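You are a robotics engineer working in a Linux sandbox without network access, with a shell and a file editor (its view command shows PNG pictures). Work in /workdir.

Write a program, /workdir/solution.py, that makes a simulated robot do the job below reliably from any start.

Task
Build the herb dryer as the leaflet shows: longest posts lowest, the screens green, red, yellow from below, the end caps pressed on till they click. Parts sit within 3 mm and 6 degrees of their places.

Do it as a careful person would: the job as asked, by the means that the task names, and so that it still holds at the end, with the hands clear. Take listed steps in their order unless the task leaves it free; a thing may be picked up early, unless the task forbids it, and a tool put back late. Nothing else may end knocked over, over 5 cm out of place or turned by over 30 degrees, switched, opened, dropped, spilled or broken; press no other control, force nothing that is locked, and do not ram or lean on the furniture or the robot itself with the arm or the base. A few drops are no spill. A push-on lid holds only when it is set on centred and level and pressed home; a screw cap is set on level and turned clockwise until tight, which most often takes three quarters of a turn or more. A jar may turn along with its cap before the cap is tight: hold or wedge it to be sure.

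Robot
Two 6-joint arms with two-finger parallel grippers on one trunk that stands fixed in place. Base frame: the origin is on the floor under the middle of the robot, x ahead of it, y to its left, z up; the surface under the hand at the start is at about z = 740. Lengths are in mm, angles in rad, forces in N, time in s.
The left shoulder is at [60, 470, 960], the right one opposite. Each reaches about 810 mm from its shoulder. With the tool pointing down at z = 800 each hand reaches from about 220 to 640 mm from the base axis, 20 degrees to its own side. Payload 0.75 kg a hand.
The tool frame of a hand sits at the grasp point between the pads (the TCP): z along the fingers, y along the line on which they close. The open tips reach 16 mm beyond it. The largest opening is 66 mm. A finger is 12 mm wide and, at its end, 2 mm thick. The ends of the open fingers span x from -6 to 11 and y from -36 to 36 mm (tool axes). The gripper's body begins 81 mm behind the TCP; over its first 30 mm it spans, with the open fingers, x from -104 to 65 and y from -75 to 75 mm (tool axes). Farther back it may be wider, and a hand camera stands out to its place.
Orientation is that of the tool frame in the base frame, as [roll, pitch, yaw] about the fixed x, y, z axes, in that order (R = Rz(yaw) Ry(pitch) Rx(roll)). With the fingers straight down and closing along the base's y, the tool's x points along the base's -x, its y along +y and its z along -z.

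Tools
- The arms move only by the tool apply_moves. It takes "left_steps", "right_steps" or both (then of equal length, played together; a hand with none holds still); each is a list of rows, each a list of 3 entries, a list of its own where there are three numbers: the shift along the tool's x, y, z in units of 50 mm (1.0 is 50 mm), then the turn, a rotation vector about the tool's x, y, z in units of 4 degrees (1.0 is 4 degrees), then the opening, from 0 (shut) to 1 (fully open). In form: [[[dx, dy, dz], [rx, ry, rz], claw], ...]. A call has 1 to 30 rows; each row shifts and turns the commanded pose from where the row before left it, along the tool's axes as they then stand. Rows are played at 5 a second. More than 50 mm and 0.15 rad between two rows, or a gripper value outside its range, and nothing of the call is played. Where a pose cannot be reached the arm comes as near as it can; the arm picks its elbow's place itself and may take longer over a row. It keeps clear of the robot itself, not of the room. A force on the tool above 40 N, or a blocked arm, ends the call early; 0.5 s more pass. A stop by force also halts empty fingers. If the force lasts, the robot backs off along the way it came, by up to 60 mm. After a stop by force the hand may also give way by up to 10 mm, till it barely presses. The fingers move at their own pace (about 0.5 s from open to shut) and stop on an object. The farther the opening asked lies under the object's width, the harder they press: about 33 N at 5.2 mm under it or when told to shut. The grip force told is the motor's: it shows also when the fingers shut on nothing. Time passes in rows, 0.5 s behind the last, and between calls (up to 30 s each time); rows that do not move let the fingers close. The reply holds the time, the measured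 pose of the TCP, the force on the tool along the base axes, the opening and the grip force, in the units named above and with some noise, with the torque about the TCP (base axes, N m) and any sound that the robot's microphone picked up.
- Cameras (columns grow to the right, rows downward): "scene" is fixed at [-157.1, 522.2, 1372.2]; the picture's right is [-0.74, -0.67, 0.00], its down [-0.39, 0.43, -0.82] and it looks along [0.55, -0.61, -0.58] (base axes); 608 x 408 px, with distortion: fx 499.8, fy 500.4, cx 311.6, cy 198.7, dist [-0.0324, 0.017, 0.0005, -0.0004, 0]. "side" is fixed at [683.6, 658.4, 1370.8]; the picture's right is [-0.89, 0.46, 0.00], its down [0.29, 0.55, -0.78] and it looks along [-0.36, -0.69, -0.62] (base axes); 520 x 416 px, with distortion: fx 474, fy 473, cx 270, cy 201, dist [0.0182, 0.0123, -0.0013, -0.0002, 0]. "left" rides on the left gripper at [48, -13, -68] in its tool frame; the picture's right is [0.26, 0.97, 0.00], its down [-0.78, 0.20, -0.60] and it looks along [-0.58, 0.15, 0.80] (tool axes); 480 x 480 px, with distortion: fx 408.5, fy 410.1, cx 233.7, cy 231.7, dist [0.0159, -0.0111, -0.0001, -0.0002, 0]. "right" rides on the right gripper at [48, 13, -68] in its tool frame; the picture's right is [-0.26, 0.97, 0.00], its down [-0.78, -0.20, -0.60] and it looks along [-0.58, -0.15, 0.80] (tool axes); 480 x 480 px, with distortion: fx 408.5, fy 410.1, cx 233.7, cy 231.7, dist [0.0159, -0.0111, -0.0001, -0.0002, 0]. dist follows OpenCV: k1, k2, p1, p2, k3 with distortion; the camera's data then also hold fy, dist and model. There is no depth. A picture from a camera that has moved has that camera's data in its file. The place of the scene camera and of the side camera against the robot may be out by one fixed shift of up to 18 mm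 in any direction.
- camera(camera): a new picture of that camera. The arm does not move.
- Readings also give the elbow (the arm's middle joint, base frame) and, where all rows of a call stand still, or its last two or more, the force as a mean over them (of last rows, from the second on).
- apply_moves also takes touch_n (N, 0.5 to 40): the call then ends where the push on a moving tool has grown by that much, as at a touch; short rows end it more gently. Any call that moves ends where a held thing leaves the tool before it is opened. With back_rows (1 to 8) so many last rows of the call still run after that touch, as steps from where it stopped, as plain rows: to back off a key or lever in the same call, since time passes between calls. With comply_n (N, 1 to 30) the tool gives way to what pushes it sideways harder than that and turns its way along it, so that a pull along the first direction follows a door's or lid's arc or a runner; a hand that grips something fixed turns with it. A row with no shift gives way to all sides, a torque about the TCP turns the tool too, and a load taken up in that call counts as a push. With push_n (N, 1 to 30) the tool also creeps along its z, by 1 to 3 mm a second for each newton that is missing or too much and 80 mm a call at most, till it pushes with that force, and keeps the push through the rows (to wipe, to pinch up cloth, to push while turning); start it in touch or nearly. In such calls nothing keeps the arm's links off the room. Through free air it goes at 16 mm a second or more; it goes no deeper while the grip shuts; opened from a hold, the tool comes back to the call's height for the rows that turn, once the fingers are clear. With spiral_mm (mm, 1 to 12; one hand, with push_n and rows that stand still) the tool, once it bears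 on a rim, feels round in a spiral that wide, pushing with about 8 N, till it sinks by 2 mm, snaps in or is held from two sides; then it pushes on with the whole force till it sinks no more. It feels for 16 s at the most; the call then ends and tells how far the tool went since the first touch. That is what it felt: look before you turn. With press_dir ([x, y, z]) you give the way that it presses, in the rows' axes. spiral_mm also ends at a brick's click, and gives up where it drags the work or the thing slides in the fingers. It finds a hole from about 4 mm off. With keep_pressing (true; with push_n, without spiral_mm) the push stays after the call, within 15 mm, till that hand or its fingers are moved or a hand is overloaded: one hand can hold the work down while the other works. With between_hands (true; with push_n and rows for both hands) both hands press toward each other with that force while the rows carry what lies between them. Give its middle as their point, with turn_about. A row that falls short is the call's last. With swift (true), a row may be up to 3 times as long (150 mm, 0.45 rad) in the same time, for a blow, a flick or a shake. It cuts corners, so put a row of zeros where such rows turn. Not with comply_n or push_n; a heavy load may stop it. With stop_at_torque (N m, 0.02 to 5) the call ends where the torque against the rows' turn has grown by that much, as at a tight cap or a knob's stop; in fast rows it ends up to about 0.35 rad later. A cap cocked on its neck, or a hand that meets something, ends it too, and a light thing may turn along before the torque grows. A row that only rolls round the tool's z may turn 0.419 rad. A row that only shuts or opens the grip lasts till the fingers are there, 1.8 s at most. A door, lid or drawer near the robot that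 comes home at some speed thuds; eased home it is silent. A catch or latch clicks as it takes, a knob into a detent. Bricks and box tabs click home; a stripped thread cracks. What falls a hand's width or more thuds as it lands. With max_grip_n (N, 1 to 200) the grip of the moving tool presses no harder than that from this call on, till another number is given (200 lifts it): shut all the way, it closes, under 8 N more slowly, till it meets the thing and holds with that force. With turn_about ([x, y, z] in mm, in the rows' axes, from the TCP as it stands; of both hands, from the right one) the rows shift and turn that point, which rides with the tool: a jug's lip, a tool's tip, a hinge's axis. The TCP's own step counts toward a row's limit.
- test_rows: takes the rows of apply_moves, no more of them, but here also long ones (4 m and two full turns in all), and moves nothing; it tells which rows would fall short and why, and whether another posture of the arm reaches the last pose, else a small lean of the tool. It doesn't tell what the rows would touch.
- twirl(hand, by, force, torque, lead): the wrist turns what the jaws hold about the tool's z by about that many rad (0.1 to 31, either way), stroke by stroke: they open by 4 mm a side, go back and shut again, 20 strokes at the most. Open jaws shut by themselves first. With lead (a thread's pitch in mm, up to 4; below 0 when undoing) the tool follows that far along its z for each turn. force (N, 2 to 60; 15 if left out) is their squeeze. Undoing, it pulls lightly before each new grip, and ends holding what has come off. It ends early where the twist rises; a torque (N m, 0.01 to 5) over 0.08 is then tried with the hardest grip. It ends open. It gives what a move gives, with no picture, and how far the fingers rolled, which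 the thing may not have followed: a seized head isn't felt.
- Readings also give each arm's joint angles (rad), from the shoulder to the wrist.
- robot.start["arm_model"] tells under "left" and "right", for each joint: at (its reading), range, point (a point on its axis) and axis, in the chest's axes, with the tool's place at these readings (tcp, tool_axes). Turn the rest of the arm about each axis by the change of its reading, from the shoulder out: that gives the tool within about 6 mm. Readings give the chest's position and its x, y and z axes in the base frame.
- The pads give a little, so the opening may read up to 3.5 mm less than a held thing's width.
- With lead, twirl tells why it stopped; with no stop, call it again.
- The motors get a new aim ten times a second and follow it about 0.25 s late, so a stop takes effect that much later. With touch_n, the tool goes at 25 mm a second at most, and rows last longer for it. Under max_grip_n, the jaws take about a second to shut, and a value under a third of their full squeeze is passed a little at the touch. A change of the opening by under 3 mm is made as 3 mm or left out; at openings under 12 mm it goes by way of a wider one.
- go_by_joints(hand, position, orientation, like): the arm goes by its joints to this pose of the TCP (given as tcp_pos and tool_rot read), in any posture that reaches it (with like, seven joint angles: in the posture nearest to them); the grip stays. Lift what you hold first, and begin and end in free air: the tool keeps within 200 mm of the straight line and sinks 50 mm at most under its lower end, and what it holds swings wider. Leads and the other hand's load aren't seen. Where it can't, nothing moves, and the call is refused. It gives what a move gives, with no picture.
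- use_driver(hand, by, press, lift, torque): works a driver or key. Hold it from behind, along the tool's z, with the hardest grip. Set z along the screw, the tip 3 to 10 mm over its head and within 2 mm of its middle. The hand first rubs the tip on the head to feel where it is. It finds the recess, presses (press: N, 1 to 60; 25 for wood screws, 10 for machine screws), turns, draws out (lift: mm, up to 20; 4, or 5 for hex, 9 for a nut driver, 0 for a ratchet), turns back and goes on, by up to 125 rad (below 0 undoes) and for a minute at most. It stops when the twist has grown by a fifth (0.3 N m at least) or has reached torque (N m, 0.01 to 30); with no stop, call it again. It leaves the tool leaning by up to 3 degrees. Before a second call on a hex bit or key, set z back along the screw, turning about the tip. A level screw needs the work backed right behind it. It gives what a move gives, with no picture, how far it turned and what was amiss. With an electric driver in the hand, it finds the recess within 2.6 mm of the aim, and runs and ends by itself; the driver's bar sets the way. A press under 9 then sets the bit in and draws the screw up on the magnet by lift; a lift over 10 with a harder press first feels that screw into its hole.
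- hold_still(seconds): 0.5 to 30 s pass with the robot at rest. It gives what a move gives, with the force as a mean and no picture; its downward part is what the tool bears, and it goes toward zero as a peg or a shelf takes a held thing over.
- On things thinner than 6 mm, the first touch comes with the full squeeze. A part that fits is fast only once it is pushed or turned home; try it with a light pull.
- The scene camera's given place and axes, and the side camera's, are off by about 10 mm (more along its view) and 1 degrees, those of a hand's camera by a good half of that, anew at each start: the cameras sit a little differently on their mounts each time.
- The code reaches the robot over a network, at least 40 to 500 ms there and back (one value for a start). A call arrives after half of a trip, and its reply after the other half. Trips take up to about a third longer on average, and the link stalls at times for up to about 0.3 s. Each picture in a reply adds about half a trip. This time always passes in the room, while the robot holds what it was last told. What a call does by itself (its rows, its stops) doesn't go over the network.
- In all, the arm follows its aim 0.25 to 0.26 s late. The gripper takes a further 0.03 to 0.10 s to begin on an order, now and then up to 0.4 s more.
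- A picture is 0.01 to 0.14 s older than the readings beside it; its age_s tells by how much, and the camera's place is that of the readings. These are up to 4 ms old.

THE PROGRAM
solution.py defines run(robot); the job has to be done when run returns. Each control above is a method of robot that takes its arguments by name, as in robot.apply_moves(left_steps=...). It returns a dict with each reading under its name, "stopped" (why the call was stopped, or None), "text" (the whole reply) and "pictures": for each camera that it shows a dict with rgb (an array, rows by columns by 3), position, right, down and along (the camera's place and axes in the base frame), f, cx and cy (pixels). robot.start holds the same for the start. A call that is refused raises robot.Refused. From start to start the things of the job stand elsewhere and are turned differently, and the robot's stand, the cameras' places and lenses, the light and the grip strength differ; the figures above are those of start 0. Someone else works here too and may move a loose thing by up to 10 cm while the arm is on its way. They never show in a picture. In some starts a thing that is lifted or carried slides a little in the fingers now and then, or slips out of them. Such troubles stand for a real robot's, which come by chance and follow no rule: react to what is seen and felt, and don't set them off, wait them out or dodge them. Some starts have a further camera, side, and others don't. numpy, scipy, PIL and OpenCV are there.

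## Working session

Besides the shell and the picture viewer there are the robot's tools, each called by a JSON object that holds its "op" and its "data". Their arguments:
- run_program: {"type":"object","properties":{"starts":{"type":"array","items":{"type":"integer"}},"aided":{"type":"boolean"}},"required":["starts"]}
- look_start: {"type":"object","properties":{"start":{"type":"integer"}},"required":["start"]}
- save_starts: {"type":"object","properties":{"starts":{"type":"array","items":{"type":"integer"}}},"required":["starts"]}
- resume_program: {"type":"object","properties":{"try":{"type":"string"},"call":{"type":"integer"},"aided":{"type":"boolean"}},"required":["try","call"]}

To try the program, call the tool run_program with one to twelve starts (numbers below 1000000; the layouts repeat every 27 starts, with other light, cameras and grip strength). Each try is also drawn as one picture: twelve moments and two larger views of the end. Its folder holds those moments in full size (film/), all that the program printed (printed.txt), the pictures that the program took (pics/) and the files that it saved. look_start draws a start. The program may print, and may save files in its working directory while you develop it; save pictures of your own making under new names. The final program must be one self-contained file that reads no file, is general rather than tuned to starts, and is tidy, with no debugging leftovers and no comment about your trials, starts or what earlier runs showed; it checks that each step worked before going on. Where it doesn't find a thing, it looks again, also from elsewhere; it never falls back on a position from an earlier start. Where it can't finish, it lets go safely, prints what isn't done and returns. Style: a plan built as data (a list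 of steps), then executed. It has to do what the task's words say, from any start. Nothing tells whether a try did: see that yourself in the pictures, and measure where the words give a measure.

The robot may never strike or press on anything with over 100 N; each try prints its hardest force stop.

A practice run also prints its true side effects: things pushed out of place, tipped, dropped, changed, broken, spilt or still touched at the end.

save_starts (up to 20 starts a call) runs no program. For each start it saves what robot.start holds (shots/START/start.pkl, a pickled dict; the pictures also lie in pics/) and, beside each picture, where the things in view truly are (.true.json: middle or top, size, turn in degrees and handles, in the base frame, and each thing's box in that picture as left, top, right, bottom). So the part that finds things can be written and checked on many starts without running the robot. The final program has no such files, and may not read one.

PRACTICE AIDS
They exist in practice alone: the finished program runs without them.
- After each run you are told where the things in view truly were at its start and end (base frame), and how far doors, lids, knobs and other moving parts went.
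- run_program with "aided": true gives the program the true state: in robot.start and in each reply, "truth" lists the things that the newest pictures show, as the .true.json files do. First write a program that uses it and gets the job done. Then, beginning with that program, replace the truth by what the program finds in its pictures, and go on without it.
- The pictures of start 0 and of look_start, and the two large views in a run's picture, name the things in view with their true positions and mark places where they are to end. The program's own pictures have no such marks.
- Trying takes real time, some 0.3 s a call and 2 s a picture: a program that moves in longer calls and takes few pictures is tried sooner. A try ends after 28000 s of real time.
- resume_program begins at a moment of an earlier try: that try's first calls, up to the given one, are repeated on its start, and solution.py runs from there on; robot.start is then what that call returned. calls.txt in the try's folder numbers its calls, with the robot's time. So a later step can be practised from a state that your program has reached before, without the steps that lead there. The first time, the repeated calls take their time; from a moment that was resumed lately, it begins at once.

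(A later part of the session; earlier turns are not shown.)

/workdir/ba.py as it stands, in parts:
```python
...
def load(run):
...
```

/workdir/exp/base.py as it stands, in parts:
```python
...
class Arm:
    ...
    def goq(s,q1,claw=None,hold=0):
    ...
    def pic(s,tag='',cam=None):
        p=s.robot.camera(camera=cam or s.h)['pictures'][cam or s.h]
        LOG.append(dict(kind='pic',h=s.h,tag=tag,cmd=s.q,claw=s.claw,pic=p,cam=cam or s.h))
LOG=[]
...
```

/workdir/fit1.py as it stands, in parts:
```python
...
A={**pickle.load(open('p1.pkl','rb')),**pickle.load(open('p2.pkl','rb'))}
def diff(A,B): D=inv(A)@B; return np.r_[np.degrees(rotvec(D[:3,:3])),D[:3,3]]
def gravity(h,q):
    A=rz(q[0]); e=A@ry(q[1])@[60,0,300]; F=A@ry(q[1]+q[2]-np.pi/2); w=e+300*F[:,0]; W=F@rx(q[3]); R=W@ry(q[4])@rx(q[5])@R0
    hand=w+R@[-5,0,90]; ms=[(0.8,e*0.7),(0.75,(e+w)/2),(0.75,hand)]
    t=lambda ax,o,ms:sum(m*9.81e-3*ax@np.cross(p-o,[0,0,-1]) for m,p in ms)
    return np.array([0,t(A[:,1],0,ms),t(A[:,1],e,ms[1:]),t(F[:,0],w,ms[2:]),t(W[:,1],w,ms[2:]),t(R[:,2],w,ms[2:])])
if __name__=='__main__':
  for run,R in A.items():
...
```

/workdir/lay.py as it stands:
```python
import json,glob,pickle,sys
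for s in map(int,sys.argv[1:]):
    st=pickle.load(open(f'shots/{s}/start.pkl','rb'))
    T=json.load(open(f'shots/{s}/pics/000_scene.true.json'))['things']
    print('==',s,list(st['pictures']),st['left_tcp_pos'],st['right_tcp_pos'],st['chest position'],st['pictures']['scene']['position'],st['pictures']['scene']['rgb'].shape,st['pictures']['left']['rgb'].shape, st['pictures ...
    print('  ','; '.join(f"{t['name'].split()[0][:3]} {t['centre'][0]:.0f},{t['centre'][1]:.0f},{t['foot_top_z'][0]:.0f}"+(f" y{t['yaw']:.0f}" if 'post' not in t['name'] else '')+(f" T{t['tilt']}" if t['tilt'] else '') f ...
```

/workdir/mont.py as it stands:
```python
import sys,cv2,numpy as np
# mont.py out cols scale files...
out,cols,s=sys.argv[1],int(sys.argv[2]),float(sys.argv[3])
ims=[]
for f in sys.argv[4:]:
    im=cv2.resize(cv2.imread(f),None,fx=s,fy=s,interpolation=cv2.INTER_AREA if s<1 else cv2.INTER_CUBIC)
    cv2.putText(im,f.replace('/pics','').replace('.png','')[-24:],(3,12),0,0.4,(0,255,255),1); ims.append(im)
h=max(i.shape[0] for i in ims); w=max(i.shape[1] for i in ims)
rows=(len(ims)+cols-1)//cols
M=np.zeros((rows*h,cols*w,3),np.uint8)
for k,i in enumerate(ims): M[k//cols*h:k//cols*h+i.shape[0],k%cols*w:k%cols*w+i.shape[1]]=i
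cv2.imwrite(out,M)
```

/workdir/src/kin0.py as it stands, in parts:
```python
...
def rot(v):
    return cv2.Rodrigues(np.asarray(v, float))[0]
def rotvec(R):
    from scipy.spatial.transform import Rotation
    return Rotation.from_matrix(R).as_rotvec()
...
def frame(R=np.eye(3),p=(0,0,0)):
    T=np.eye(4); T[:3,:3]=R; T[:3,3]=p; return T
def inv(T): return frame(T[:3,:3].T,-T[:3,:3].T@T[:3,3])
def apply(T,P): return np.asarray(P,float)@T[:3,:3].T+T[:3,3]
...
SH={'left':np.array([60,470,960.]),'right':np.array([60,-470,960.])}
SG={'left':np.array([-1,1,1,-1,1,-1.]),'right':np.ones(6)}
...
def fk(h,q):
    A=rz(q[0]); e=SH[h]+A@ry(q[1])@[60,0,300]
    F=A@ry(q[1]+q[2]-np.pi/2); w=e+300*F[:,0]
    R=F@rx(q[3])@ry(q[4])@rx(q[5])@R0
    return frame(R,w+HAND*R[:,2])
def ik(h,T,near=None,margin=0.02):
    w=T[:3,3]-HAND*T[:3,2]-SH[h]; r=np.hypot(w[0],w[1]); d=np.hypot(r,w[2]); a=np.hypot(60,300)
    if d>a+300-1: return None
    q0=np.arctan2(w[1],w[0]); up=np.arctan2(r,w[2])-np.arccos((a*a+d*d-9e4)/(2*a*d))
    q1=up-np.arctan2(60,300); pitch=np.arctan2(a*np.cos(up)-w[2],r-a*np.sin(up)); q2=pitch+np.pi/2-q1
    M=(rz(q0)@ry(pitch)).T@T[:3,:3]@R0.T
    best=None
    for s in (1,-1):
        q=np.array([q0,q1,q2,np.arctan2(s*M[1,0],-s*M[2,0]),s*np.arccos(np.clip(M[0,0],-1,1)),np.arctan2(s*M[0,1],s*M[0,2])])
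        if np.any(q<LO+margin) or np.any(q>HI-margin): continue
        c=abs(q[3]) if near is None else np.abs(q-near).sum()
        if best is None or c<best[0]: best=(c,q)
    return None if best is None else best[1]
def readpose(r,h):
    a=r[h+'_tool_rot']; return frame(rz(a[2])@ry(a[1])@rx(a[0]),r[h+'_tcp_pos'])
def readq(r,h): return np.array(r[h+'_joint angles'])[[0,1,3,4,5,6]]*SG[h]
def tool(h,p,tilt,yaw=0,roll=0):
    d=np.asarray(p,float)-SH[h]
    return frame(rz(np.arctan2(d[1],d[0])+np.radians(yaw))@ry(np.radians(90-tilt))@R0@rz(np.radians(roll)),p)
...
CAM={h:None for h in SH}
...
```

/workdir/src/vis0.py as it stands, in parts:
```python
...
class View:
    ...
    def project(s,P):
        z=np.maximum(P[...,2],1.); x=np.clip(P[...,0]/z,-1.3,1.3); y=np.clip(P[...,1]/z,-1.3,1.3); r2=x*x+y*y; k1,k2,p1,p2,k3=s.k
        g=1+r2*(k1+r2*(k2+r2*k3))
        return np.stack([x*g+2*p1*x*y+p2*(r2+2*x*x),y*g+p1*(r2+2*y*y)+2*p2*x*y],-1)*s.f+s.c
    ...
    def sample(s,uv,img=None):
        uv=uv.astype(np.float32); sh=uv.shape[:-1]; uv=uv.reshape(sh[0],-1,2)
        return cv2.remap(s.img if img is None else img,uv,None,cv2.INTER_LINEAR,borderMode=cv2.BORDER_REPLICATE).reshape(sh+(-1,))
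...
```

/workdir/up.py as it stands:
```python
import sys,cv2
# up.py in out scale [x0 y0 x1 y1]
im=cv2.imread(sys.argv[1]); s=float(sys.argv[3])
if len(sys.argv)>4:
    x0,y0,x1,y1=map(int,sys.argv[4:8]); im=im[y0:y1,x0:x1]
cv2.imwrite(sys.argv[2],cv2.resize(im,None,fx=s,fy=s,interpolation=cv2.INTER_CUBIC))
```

View /workdir/v/a.png

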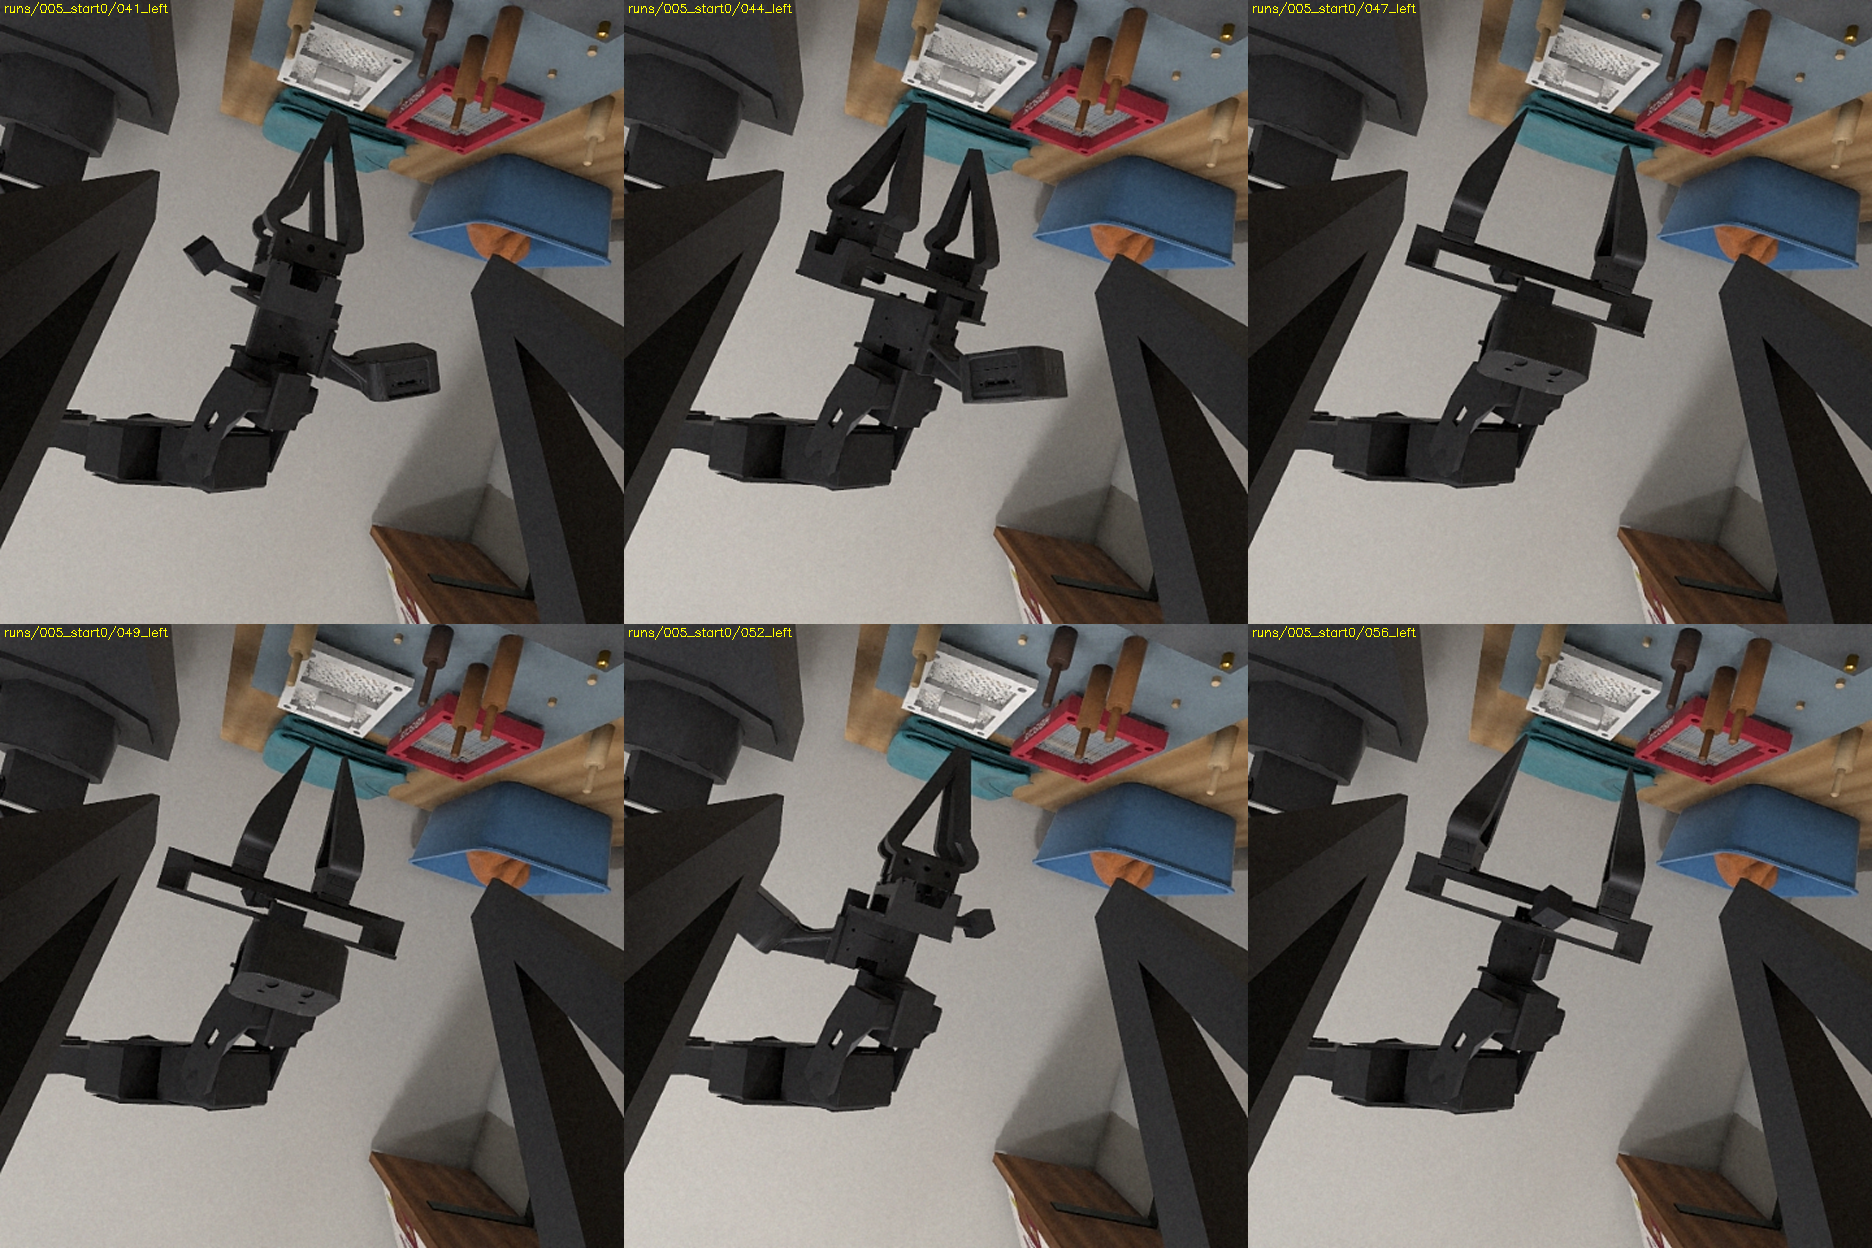

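View /workdir/v/b.png

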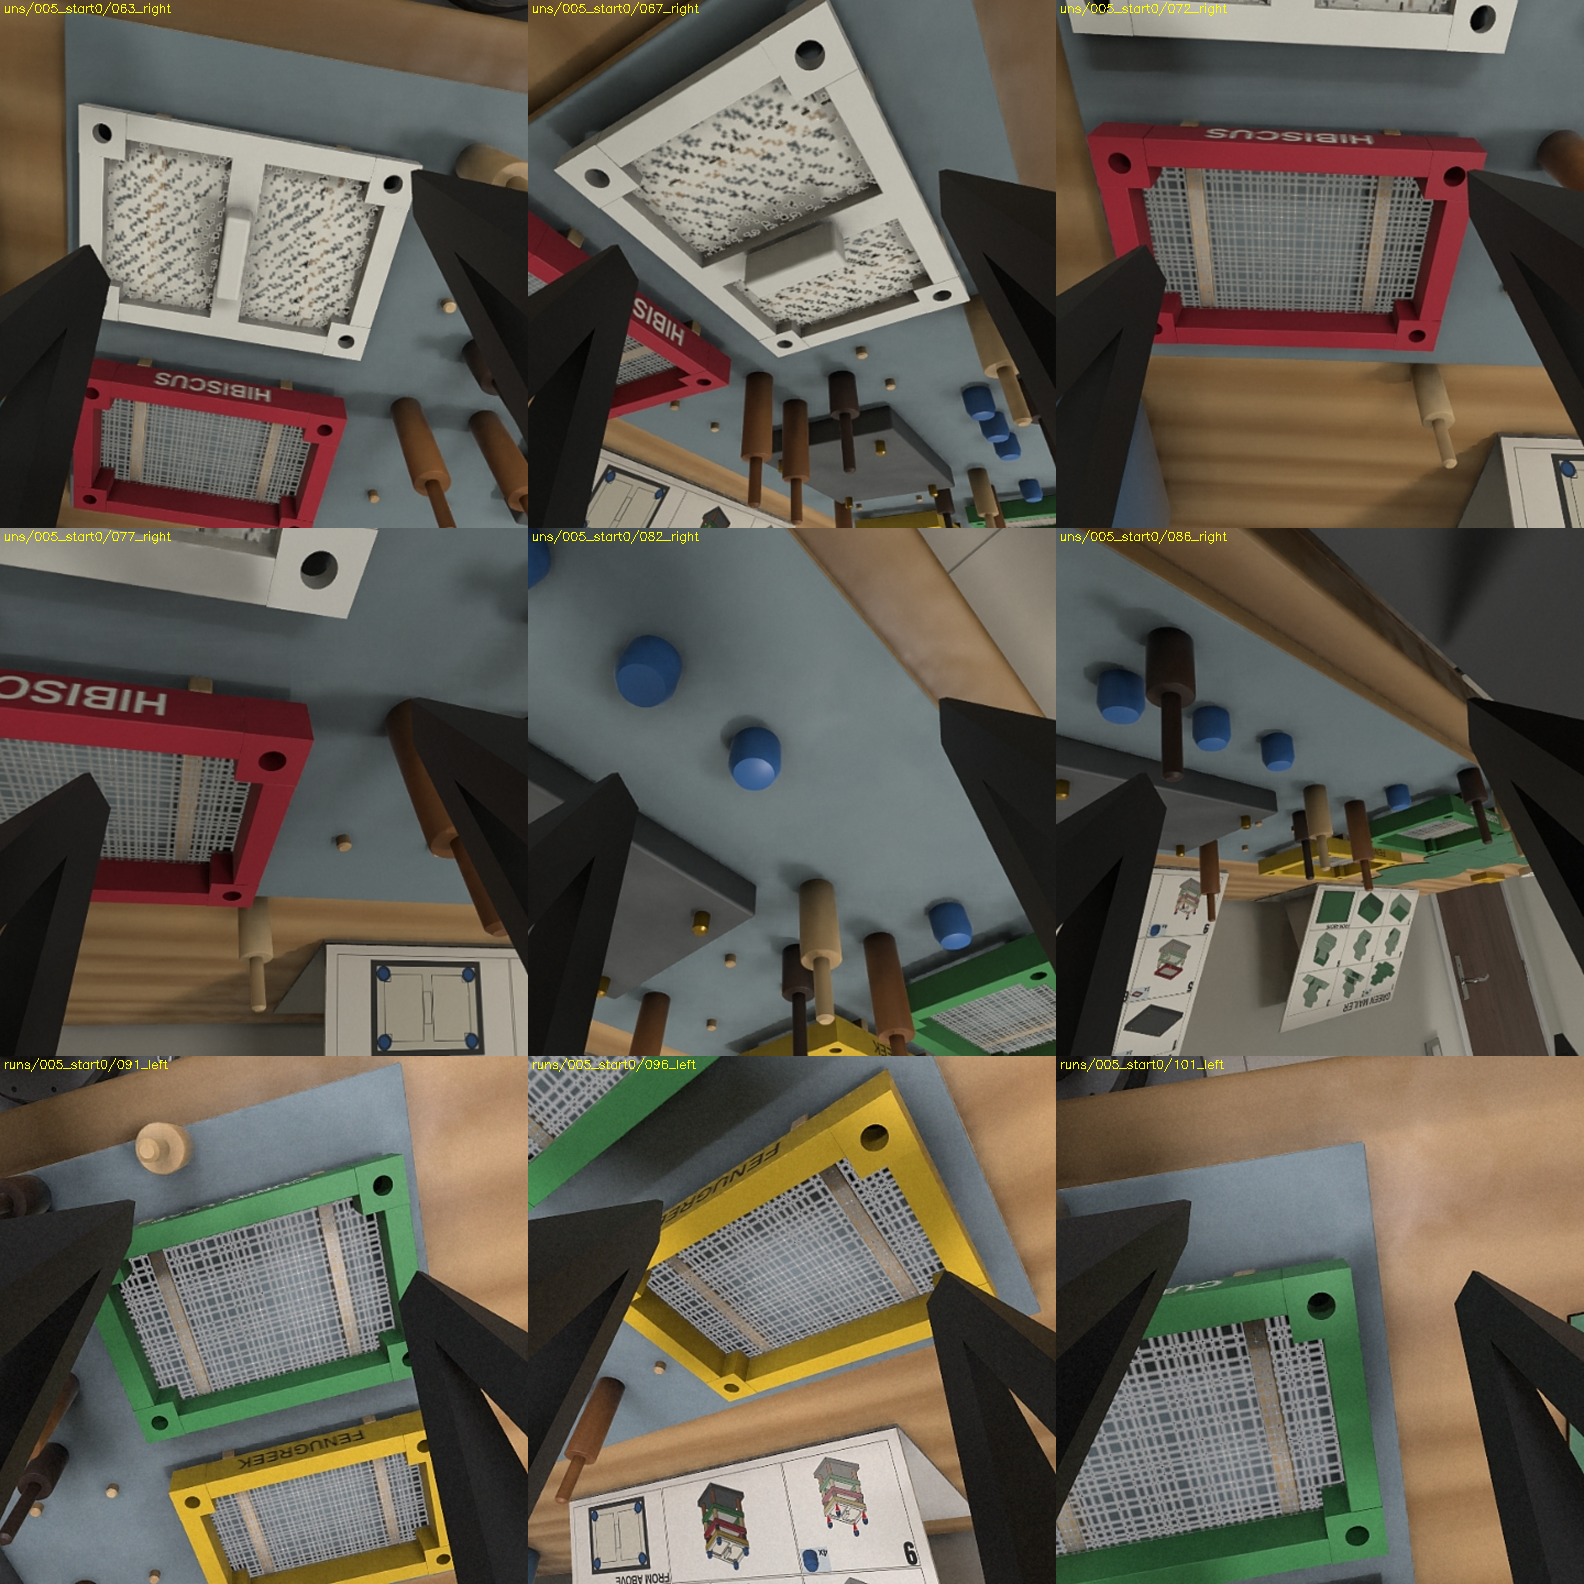

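```bash
cd /workdir; cat > cal.py <<'E'
from fit1 import *
from vis0 import View
def fk3(h,q,x):
    T=fk(h,q+np.radians(x[:6])); T[:3,3]+=x[12:15]; return T
def calib(run,h):
    D=[r for r in A[run] if r['h']==h and r['good']>.72]
    M0=[inv(readpose(r['r'],h))@r['read'] for r in D]; M=frame(CAM[h][:3,:3]@rot(np.median([rotvec(CAM[h][:3,:3].T@m[:3,:3]) for m in M0],0)),np.median([m[:3,3] for m in M0],0))
    for r in D: r['q']=ik(h,r['read']@inv(M),readq(r['r'],h),0)
    W=np.array([5,5,5,1,1,1])
    mt=lambda x:M@frame(rot(np.radians(x[6:9])),x[9:12])
    f=lambda x:np.r_[np.concatenate([W*diff(fk3(h,r['q'],x)@mt(x),r['C']) for r in D]),x*np.r_[[.03]*6,[.4]*3,[.02]*3,[.01]*3]]
    x=least_squares(f,np.zeros(15),loss='soft_l1',f_scale=.5).x
    return dict(x=x,M=M,Mt=mt(x))
def campose(c,h,v): return fk3(h,ik(h,v.read@inv(c['M']),None,-1),c['x'])@c['Mt']
def rectify(v,C,T,xr,yr,s=4,grid=10):
    X,Y=np.meshgrid(np.arange(xr[0],xr[1],1/s),np.arange(yr[0],yr[1],1/s))
    im=v.sample(v.project(apply(inv(C)@T,np.stack([X,Y,0*X],-1))),v.rgb)[...,::-1].copy()
    im=(255*(im/255.)**0.6).astype(np.uint8); ov=im.copy()
    for x in range(int(np.ceil(xr[0]/grid))*grid,xr[1],grid):
        cv2.line(ov,((x-xr[0])*s,0),((x-xr[0])*s,9999),(0,255,255) if x%50==0 else (255,255,0),1)
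        if x%20==0: cv2.putText(im,str(x),((x-xr[0])*s+1,12),0,.4,(0,0,255))
    for y in range(int(np.ceil(yr[0]/grid))*grid,yr[1],grid):
        cv2.line(ov,(0,(y-yr[0])*s),(9999,(y-yr[0])*s),(0,255,255) if y%50==0 else (255,255,0),1)
        if y%20==0: cv2.putText(im,str(y),(0,(y-yr[0])*s-2),0,.4,(0,0,255))
    return cv2.addWeighted(im,.75,ov,.25,0)
if __name__=='__main__':
    c={(run,h):calib(run,h) for run in A for h in SH}; pickle.dump(c,open('cal.pkl','wb'))
    for k,v in c.items(): print(k,v['Mt'][:3,3],v['x'])
E
python3 cal.py; cat > t3.py <<'E'
from cal import *
c=pickle.load(open('cal.pkl','rb')); cl,cr=c['004_start0','left'],c['004_start0','right']
L=pickle.load(open('runs/005_start0/log.pkl','rb')); P=[(View(l['pic']),L[i-1]['r'],l) for i,l in enumerate(L) if l['kind']=='pic']
ims=[]
for k,ax in ((12,0),(15,1)):
    v,r,l=P[k]; C=campose(cl,'left',v); T=fk3('right',readq(r,'right'),cr['x']); print(apply(inv(T),C[:3,3]))
    Q=frame(np.c_[[1,0,0],[0,0,1],[0,-1,0]]) if ax==0 else frame(np.c_[[0,1,0],[0,0,1],[1,0,0]])
    ims.append(rectify(v,C,T@Q,(-125,85) if ax==0 else (-95,95),(-250,30)))
cv2.imwrite('v/a.png',np.hstack(ims))
ims=[]
for k,p in ((18,(360,-345,769)),(18,(360,-345,787)),(20,(510,-345,778))):
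    v,r,l=P[k]; ims.append(rectify(v,campose(cr,'right',v),frame(np.eye(3),p),(-65,65),(-90,90),5))
cv2.imwrite('v/b.png',np.hstack(ims))
E
python3 t3.py
```

```text
('004_start0', 'left') [ 54.14 -19.52 -74.28] [ 0.84 -0.19  0.09 -3.31  1.48 -2.43 -0.14  0.12  0.09 -4.24 -1.09 -9.65  8.22  3.61 -0.2 ]
('004_start0', 'right') [ 51.22  16.14 -61.39] [ 0.01  0.23 -0.41 -0.06 -1.92 -1.61  0.48 -0.33 -0.26  1.81 -7.43  2.55 -8.22 -1.1  -1.08]
('004_start6', 'left') [ 52.83 -11.35 -69.51] [ 0.22 -0.08  0.26 -0.19 -0.06  0.66 -0.21  0.45  0.33  1.29 -2.45 -4.96 -1.15 -1.6   0.22]
('004_start6', 'right') [ 48.94  12.25 -66.75] [-0.19 -0.31 -0.09  0.75 -2.09  2.17 -0.32  0.07  0.06 -0.31 -2.11 -0.24 -6.99 -0.94 -2.56]
('004_start7', 'left') [ 45.5   -8.83 -58.24] [-0.37  0.13  0.55  1.98 -0.97  0.91 -0.39 -0.22 -0.17  3.17 -3.57  8.11 -3.82 -1.73  1.63]
('004_start7', 'right') [ 49.67  11.45 -72.43] [-0.5  -0.07  0.3   1.62  1.62 -4.01 -0.12  0.21  0.13 -1.    1.34 -4.58  7.64 -0.99  0.08]
('004_start23', 'left') [ 49.65 -10.17 -68.12] [-0.21 -0.23  0.34  0.44  0.08  0.87  0.14  0.05  0.03  3.39  0.44 -0.66  3.89  0.45  0.94]
('004_start23', 'right') [ 52.69  14.53 -71.97] [ 0.15  0.34 -0.39 -0.89 -0.89 -2.45 -0.14  0.17  0.11  0.05 -1.71 -6.38 -4.56  0.85 -0.55]
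[ 42.56 332.87 -80.74]
[-335.43   43.42  -88.97]
```

View /workdir/v/a.png

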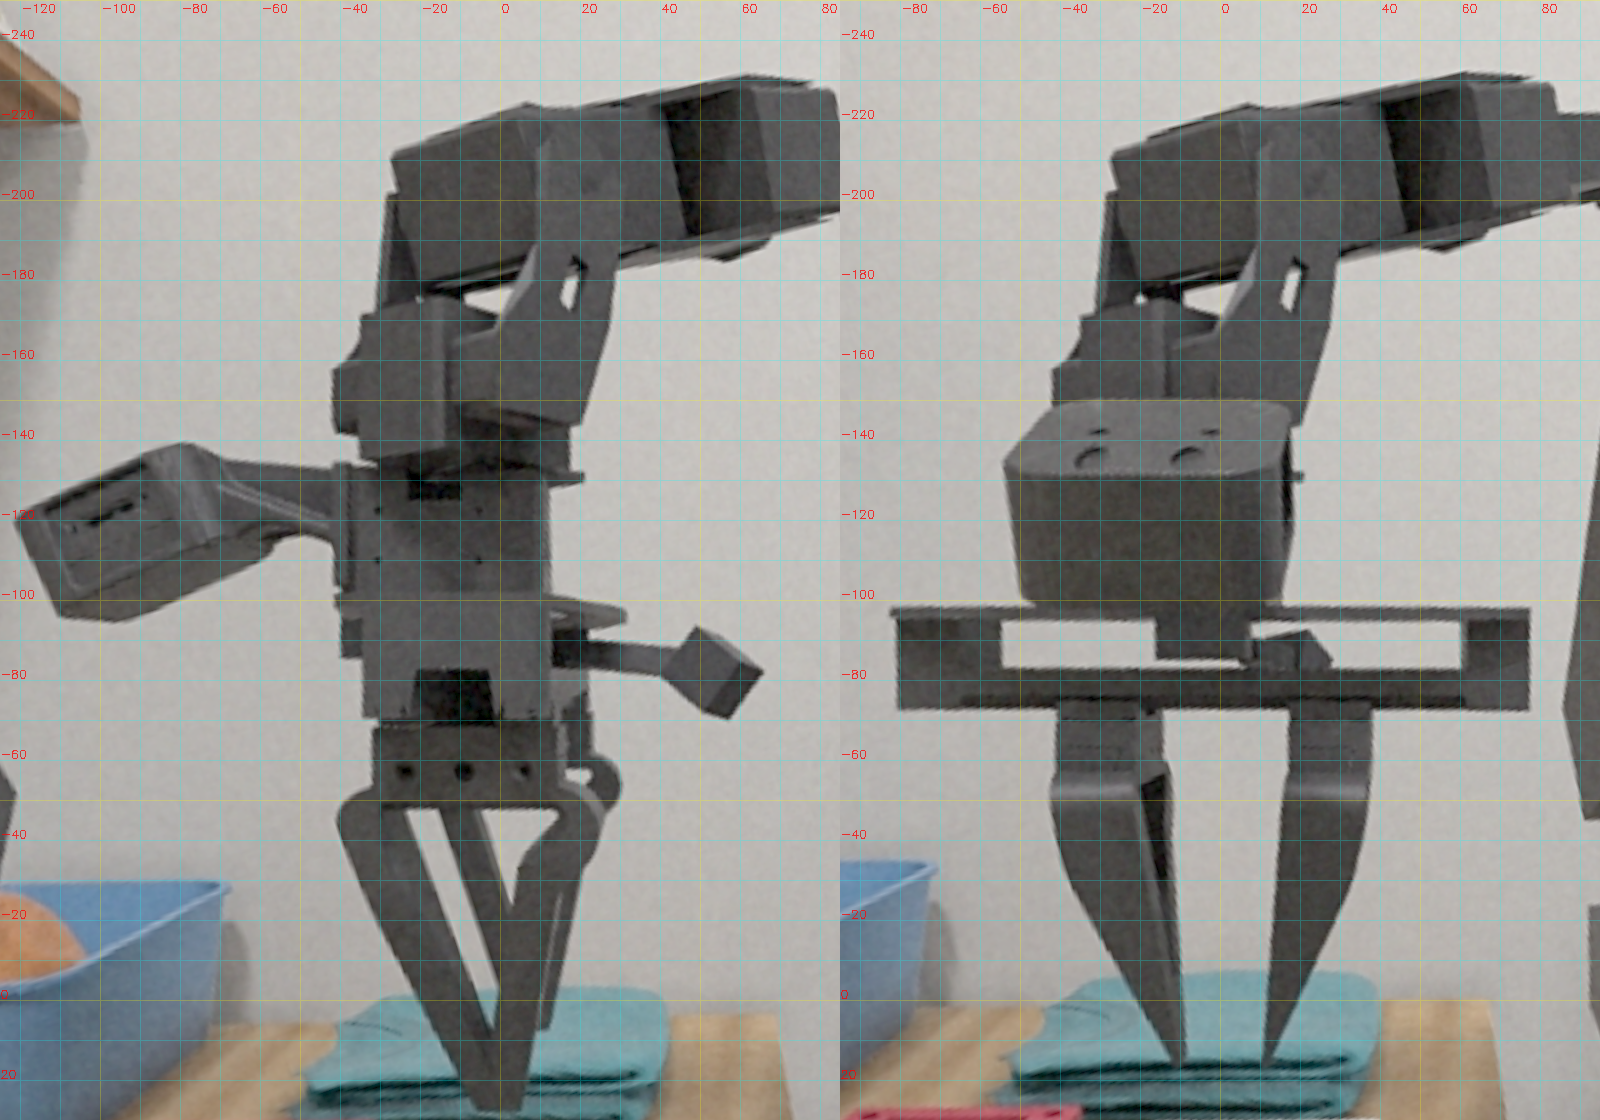

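View /workdir/v/b.png

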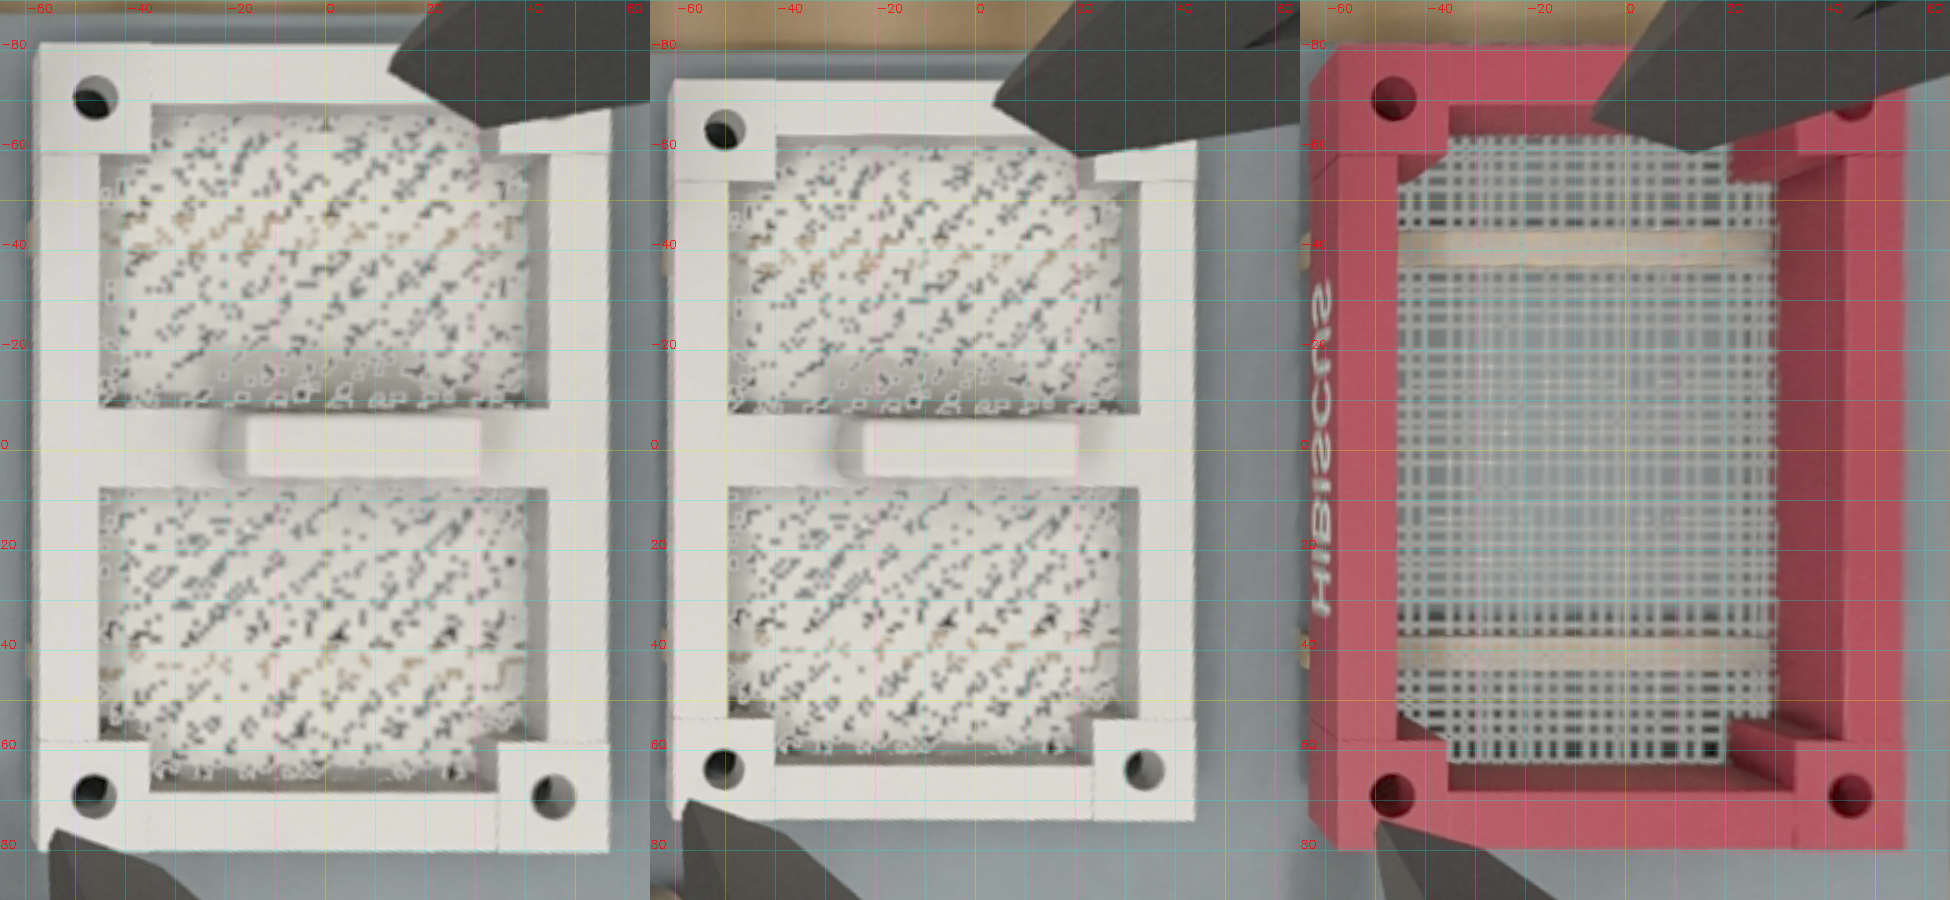

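```bash
cd /workdir
cat > fr1.py <<'E'
from fit1 import *
def jac(h,q):
    T=fk(h,q); J=[]
    for i in range(6):
        T1=fk(h,q+1e-5*np.eye(6)[i]); J.append(np.r_[(T1[:3,3]-T[:3,3]),rotvec(T1[:3,:3]@T[:3,:3].T)*1000]/1e-5/1000)
    return np.array(J).T
if __name__=='__main__':
  for run,R in A.items():
    for h in SH:
        D=[r for r in R if r['h']==h]
        q=np.array([ik(h,readpose(r['r'],h),readq(r['r'],h),-1) for r in D]); qj=np.array([readq(r['r'],h) for r in D]); e=qj-np.array([r['cmd'] for r in D])
        tau=np.array([jac(h,a).T@np.r_[r['r'][h+'_contact_force'],r['r'][h+'_torque']] for a,r in zip(q,D)])
        fit=[np.polyfit(e[:,j],tau[:,j],1) for j in range(6)]
        print(run,h,'kp',np.array([f[0] for f in fit]).round(0),'b',np.array([f[1] for f in fit]),'res',np.array([(tau[:,j]-np.polyval(fit[j],e[:,j])).std() for j in range(6)]),'q-qj',((q-qj).mean(0)*1e3).round(1),((q-qj).std(0)*1e3).round(1))
        d=np.array([r['cmd']-r['prev'] for r in D]); g=np.array([gravity(h,a) for a in q]); s=np.sign(d); out=''
        for j in range(6):
            m=np.abs(d[:,j])>.06; X=np.c_[np.ones(len(D)),-s[:,j]] if j not in(1,2) else np.c_[g[:,j],-s[:,j]*g[:,j]]
            c=np.linalg.lstsq(X[m],e[m,j]*1e3,rcond=None)[0]; out+=f' | {c[0]:.1f} {c[1]:.1f} ({(X[m]@c-e[m,j]*1e3).std():.1f})'
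        print('     ',out,g.mean(0))
E
python3 fr1.py
```

```text
004_start0 left kp [ 14. -17.  29. -16.  47.  -0.] b [ 0.06  0.8   0.46  0.17 -0.23 -0.  ] res [0.44 0.84 2.48 0.14 1.82 0.03] q-qj [-0.2 -2.2  2.9  0.1 -1.2 -0.8] [0.6 1.2 2.4 1.  1.5 1.1]
       | -1.9 2.9 (2.5) | 2.9 2.5 (7.8) | -3.6 0.9 (15.1) | 10.5 2.6 (2.2) | 8.2 0.0 (8.0) | -1.7 5.9 (4.0) [ 0.    7.71  3.27 -0.    0.08 -0.  ]
004_start0 right kp [  14.  -17.  142.   15. -118.    3.] b [-0.05  0.71  0.4  -0.04  0.43  0.  ] res [0.25 0.84 1.81 0.12 1.46 0.02] q-qj [ 0.1 -1.7  2.5 -0.4 -1.4  1.1] [0.6 0.8 1.5 1.2 1.3 1.3]
       | 0.9 1.5 (2.4) | 0.8 2.1 (10.3) | -0.3 2.2 (8.5) | 0.3 1.4 (2.9) | 1.5 4.5 (4.1) | -0.3 2.9 (2.8) [ 0.    7.02  3.19  0.03  0.03 -0.  ]
004_start6 left kp [  23.  -20.  147.   -5. -107.    2.] b [ 0.01  0.77  1.18  0.04  0.68 -0.  ] res [0.48 0.77 2.06 0.16 1.75 0.03] q-qj [ 0.  -1.8  2.3  0.  -0.6 -0.9] [0.7 0.9 1.6 1.3 1.6 1.5]
       | -0.8 2.6 (1.7) | 2.4 2.5 (5.5) | -2.2 1.7 (9.0) | 7.1 0.2 (3.1) | 4.3 1.9 (5.2) | -1.3 3.3 (3.3) [ 0.    7.63  3.29 -0.01  0.1  -0.  ]
004_start6 right kp [ 48. -24. 141.   2. -68.   2.] b [-0.09  0.85  1.24  0.02  0.86  0.  ] res [0.45 1.05 2.27 0.14 1.99 0.03] q-qj [-0.1 -1.9  2.6  0.1 -1.4  1. ] [0.6 1.  1.7 1.1 1.4 1.1]
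       | -0.8 1.9 (2.3) | 1.7 2.6 (5.0) | -2.0 1.9 (8.1) | 7.3 -0.6 (2.4) | 5.7 2.2 (5.8) | -4.9 3.0 (4.0) [ 0.    8.    3.36 -0.01  0.13  0.  ]
004_start7 left kp [ 14. -24.  36.  -5.  28.   0.] b [-0.06  0.79  0.25 -0.04 -0.2   0.  ] res [0.49 0.83 2.56 0.15 1.88 0.03] q-qj [ 0.1 -1.9  2.8  0.5 -1.5 -1.1] [0.7 1.  1.8 1.9 1.4 1.6]
       | -0.3 2.9 (1.7) | 2.1 2.5 (7.7) | -2.0 0.7 (11.9) | 0.7 1.9 (5.9) | 6.8 2.6 (7.7) | 2.2 4.1 (6.6) [ 0.    7.66  3.32  0.    0.15 -0.  ]
004_start7 right kp [  -4.  -26.  169.    9. -148.    1.] b [ 0.02  0.59  0.25 -0.07  0.4   0.01] res [0.27 0.46 1.23 0.12 1.16 0.03] q-qj [ 0.3 -1.9  2.2 -0.5 -1.1  1.1] [0.7 0.9 1.2 1.1 1.3 1.4]
       | 0.6 1.7 (2.9) | 1.3 2.6 (3.7) | -0.1 3.1 (6.2) | -2.5 -1.4 (5.3) | 1.5 4.5 (3.8) | -0.7 3.3 (5.4) [ 0.    6.51  3.14  0.03  0.01 -0.  ]Traceback (most recent call last):
  File "/workdir/fr1.py", line 11, in <module>
    q=np.array([ik(h,readpose(r['r'],h),readq(r['r'],h),-1) for r in D]); qj=np.array([readq(r['r'],h) for r in D]); e=qj-np.array([r['cmd'] for r in D])
ValueError: setting an array element with a sequence. The requested array has an inhomogeneous shape after 1 dimensions. The detected shape was (26,) + inhomogeneous part.
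```

```bash
cd /workdir; sed -i 's/\[60,0,300\]/[59.55,0,300]/; s/np.hypot(60,300)/np.hypot(59.55,300)/; s/np.arctan2(60,300)/np.arctan2(59.55,300)/' src/kin0.py
cat >> exp/base.py <<'E'
def euler(R): return [float(np.arctan2(R[2,1],R[2,2])),float(-np.arcsin(R[2,0])),float(np.arctan2(R[1,0],R[0,0]))]
def jump(a,T):
    q=ik(a.h,T,a.q); l=q*SG[a.h]
    r=a.robot.go_by_joints(hand=a.h,position=[float(x) for x in T[:3,3]],orientation=euler(T[:3,:3]),like=[float(x) for x in np.insert(l,2,0)])
    a.q,a.T,a.r=q,T,r; LOG.append(dict(kind='jump',h=a.h,cmd=q,r={k:v for k,v in r.items() if k!='truth'})); return r
E
cat > exp/e4.py <<'E'
def run(robot):
    arms={h:Arm(robot,h) for h in SH}; L,R=arms['left'],arms['right']
    r=jump(L,tool('left',[330,380,1020],10)); print(r['text'][-300:],r['time'])
    for P,tilt in (([500,-110,900],40),([380,-230,900],20)):
        jump(R,tool('right',P,tilt)); q0=R.q.copy()
        for i in range(3): R.goq(q0,hold=4*i)
        for j,st in enumerate((.003,.008,.006,.006,.006,.006)):
            for k in (1,2,3,4,5,4,3,2,1,0,-1,-2,-3,0): R.goq(q0+np.eye(6)[j]*st*k)
        R.pic()
    pickle.dump(LOG,open('log.pkl','wb'))
E
cat src/kin0.py exp/base.py exp/e4.py > solution.py
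cat > fr2.py <<'E'
from fr1 import *
import glob
for run in sorted(glob.glob('runs/006*')):
  L=pickle.load(open(run+'/log.pkl','rb'))[1:]
  for blk in (L[:89],L[89:]):
    E=np.array([(readq(l['r'],'right')-blk[0]['cmd'])*1e3 for l in blk[:88]]); 
    print(run,'jump+creep',E[:4].round(0).astype(int).tolist(),[l['r']['time'] for l in blk[:5]])
    for j,st in enumerate((3,8,6,6,6,6)):
        b=blk[4+14*j:18+14*j]
        tau=np.array([jac('right',l['cmd']).T@np.r_[l['r']['right_contact_force'],l['r']['right_torque']] for l in b])
        e=np.array([(readq(l['r'],'right')-l['cmd'])*1e3 for l in b])
        print('  ',j,e[:,j].round(0).astype(int),'tau',tau[:,j].round(1 if j<3 else 2))
E
```

```text
(no output)
```

{"op": "run_program", "data": {"starts": [0,7], "aided": true}}

```text
start 0: the program ran to its end; ended at 162 s after 179 calls; force stops 0; side effects: none; picture: runs/006_start0/film.png
truly, at the start (base frame, mm): long post middle [540.0, 88.0, 794.0], turned -90.0 degrees; long post middle [460.0, -220.0, 794.0], turned -90.0 degrees; long post middle [380.0, 140.0, 794.0], turned -90.0 degrees; long post middle [460.0, -168.0, 794.0], turned -90.0 degrees; green drying screen middle [360.0, 265.0, 769.0], turned -90.0 degrees; medium post middle [623.0, -251.0, 775.0], turned 136.0 degrees; medium post middle [273.0, 245.0, 787.0], turned 19.0 degrees; medium post middle [300.0, -233.0, 787.0], turned 107.0 degrees; medium post middle [375.0, 75.0, 787.0], turned 112.0 degrees; red drying screen middle [510.0, -345.0, 769.0], turned -90.0 degrees; short post middle [408.0, -191.0, 784.0], turned -51.0 degrees; short post middle [276.0, 169.0, 784.0], turned -69.0 degrees; short post middle [292.0, -116.0, 784.0], turned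 159.0 degrees; short post middle [425.0, 114.0, 784.0], turned 81.0 degrees; yellow drying screen middle [510.0, 265.0, 769.0], turned -90.0 degrees; muslin cover middle [360.0, -345.0, 773.0], turned -90.0 degrees
truly, at the end (base frame, mm): long post middle [540.0, 88.0, 794.0], turned -90.0 degrees; long post middle [460.0, -220.0, 794.0], turned -90.0 degrees; long post middle [380.0, 140.0, 794.0], turned -90.0 degrees; long post middle [460.0, -168.0, 794.0], turned -90.0 degrees; green drying screen middle [360.0, 265.0, 769.0], turned -90.0 degrees; medium post middle [623.0, -251.0, 775.0], turned 136.0 degrees; medium post middle [273.0, 245.0, 787.0], turned 19.0 degrees; medium post middle [300.0, -233.0, 787.0], turned 107.0 degrees; medium post middle [375.0, 75.0, 787.0], turned 112.0 degrees; red drying screen middle [510.0, -345.0, 769.0], turned -90.0 degrees; short post middle [408.0, -191.0, 784.0], turned -51.0 degrees; short post middle [276.0, 169.0, 784.0], turned -69.0 degrees; short post middle [292.0, -116.0, 784.0], turned 159.0 degrees; short post middle [425.0, 114.0, 784.0], turned 81.0 degrees; yellow drying screen middle [510.0, 265.0, 769.0], turned -90.0 degrees; muslin cover middle [360.0, -345.0, 773.0], turned -90.0 degrees
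e: [2.8, 4.4, 2.4]
right_torque: [-0.15, 0.09, 0.01]
right_grip_width: 66.0
right_grip_force: 0.0
right_joint angles: [0.934, 0.431, 0.0, 1.122, 0.002, 1.602, 0.932]
right_elbow: [167.2, -326.1, 1208.1]
chest position: [0.0, 0.1, 960.1]
chest axes: [[1.0, 0.0, 0.0], [0.0, 1.0, 0.0], [0.0, 0.0, 1.0]] 1.6

start 7: the program ran to its end; ended at 234 s after 179 calls; force stops 0; side effects: none; picture: runs/006_start7/film.png
truly, at the start (base frame, mm): long post middle [540.0, 38.0, 794.0], turned -90.0 degrees; long post middle [460.0, -270.0, 794.0], turned -90.0 degrees; long post middle [380.0, 90.0, 794.0], turned -90.0 degrees; long post middle [460.0, -218.0, 794.0], turned -90.0 degrees; green drying screen middle [360.0, 215.0, 769.0], turned -90.0 degrees; medium post middle [625.0, -337.0, 775.0], turned 126.0 degrees; medium post middle [266.0, 119.0, 787.0], turned -100.0 degrees; medium post middle [617.0, -278.0, 775.0], turned -50.0 degrees; medium post middle [596.0, 124.0, 787.0], turned 115.0 degrees; red drying screen middle [510.0, -395.0, 769.0], turned -90.0 degrees; short post middle [637.0, -235.0, 772.0], turned -146.0 degrees; short post middle [319.0, 80.0, 784.0], turned 59.0 degrees; short post middle [308.0, -214.0, 784.0], turned 162.0 degrees; short post middle [305.0, 40.0, 784.0], turned -165.0 degrees; yellow drying screen middle [510.0, 215.0, 769.0], turned -90.0 degrees; muslin cover middle [360.0, -395.0, 773.0], turned -90.0 degrees
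truly, at the end (base frame, mm): long post middle [540.0, 38.0, 794.0], turned -90.0 degrees; long post middle [460.0, -270.0, 794.0], turned -90.0 degrees; long post middle [380.0, 90.0, 794.0], turned -90.0 degrees; long post middle [460.0, -218.0, 794.0], turned -90.0 degrees; green drying screen middle [360.0, 215.0, 769.0], turned -90.0 degrees; medium post middle [625.0, -337.0, 775.0], turned 126.0 degrees; medium post middle [266.0, 119.0, 787.0], turned -100.0 degrees; medium post middle [617.0, -278.0, 775.0], turned -50.0 degrees; medium post middle [596.0, 124.0, 787.0], turned 115.0 degrees; red drying screen middle [510.0, -395.0, 769.0], turned -90.0 degrees; short post middle [637.0, -235.0, 772.0], turned -146.0 degrees; short post middle [319.0, 80.0, 784.0], turned 59.0 degrees; short post middle [308.0, -214.0, 784.0], turned 162.0 degrees; short post middle [305.0, 40.0, 784.0], turned -165.0 degrees; yellow drying screen middle [510.0, 215.0, 769.0], turned -90.0 degrees; muslin cover middle [360.0, -395.0, 773.0], turned -90.0 degrees
2.3, -1.9]
right_torque: [0.13, -0.04, 0.04]
right_grip_width: 66.0
right_grip_force: 0.0
right_joint angles: [0.897, 0.25, 0.0, 1.293, -0.002, 1.613, 0.895]
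right_elbow: [142.0, -367.2, 1236.0]
chest position: [-0.1, 0.1, 959.9]
chest axes: [[1.0, 0.0001, 0.0], [-0.0001, 1.0, 0.0], [0.0, 0.0, 1.0]] 1.7
```

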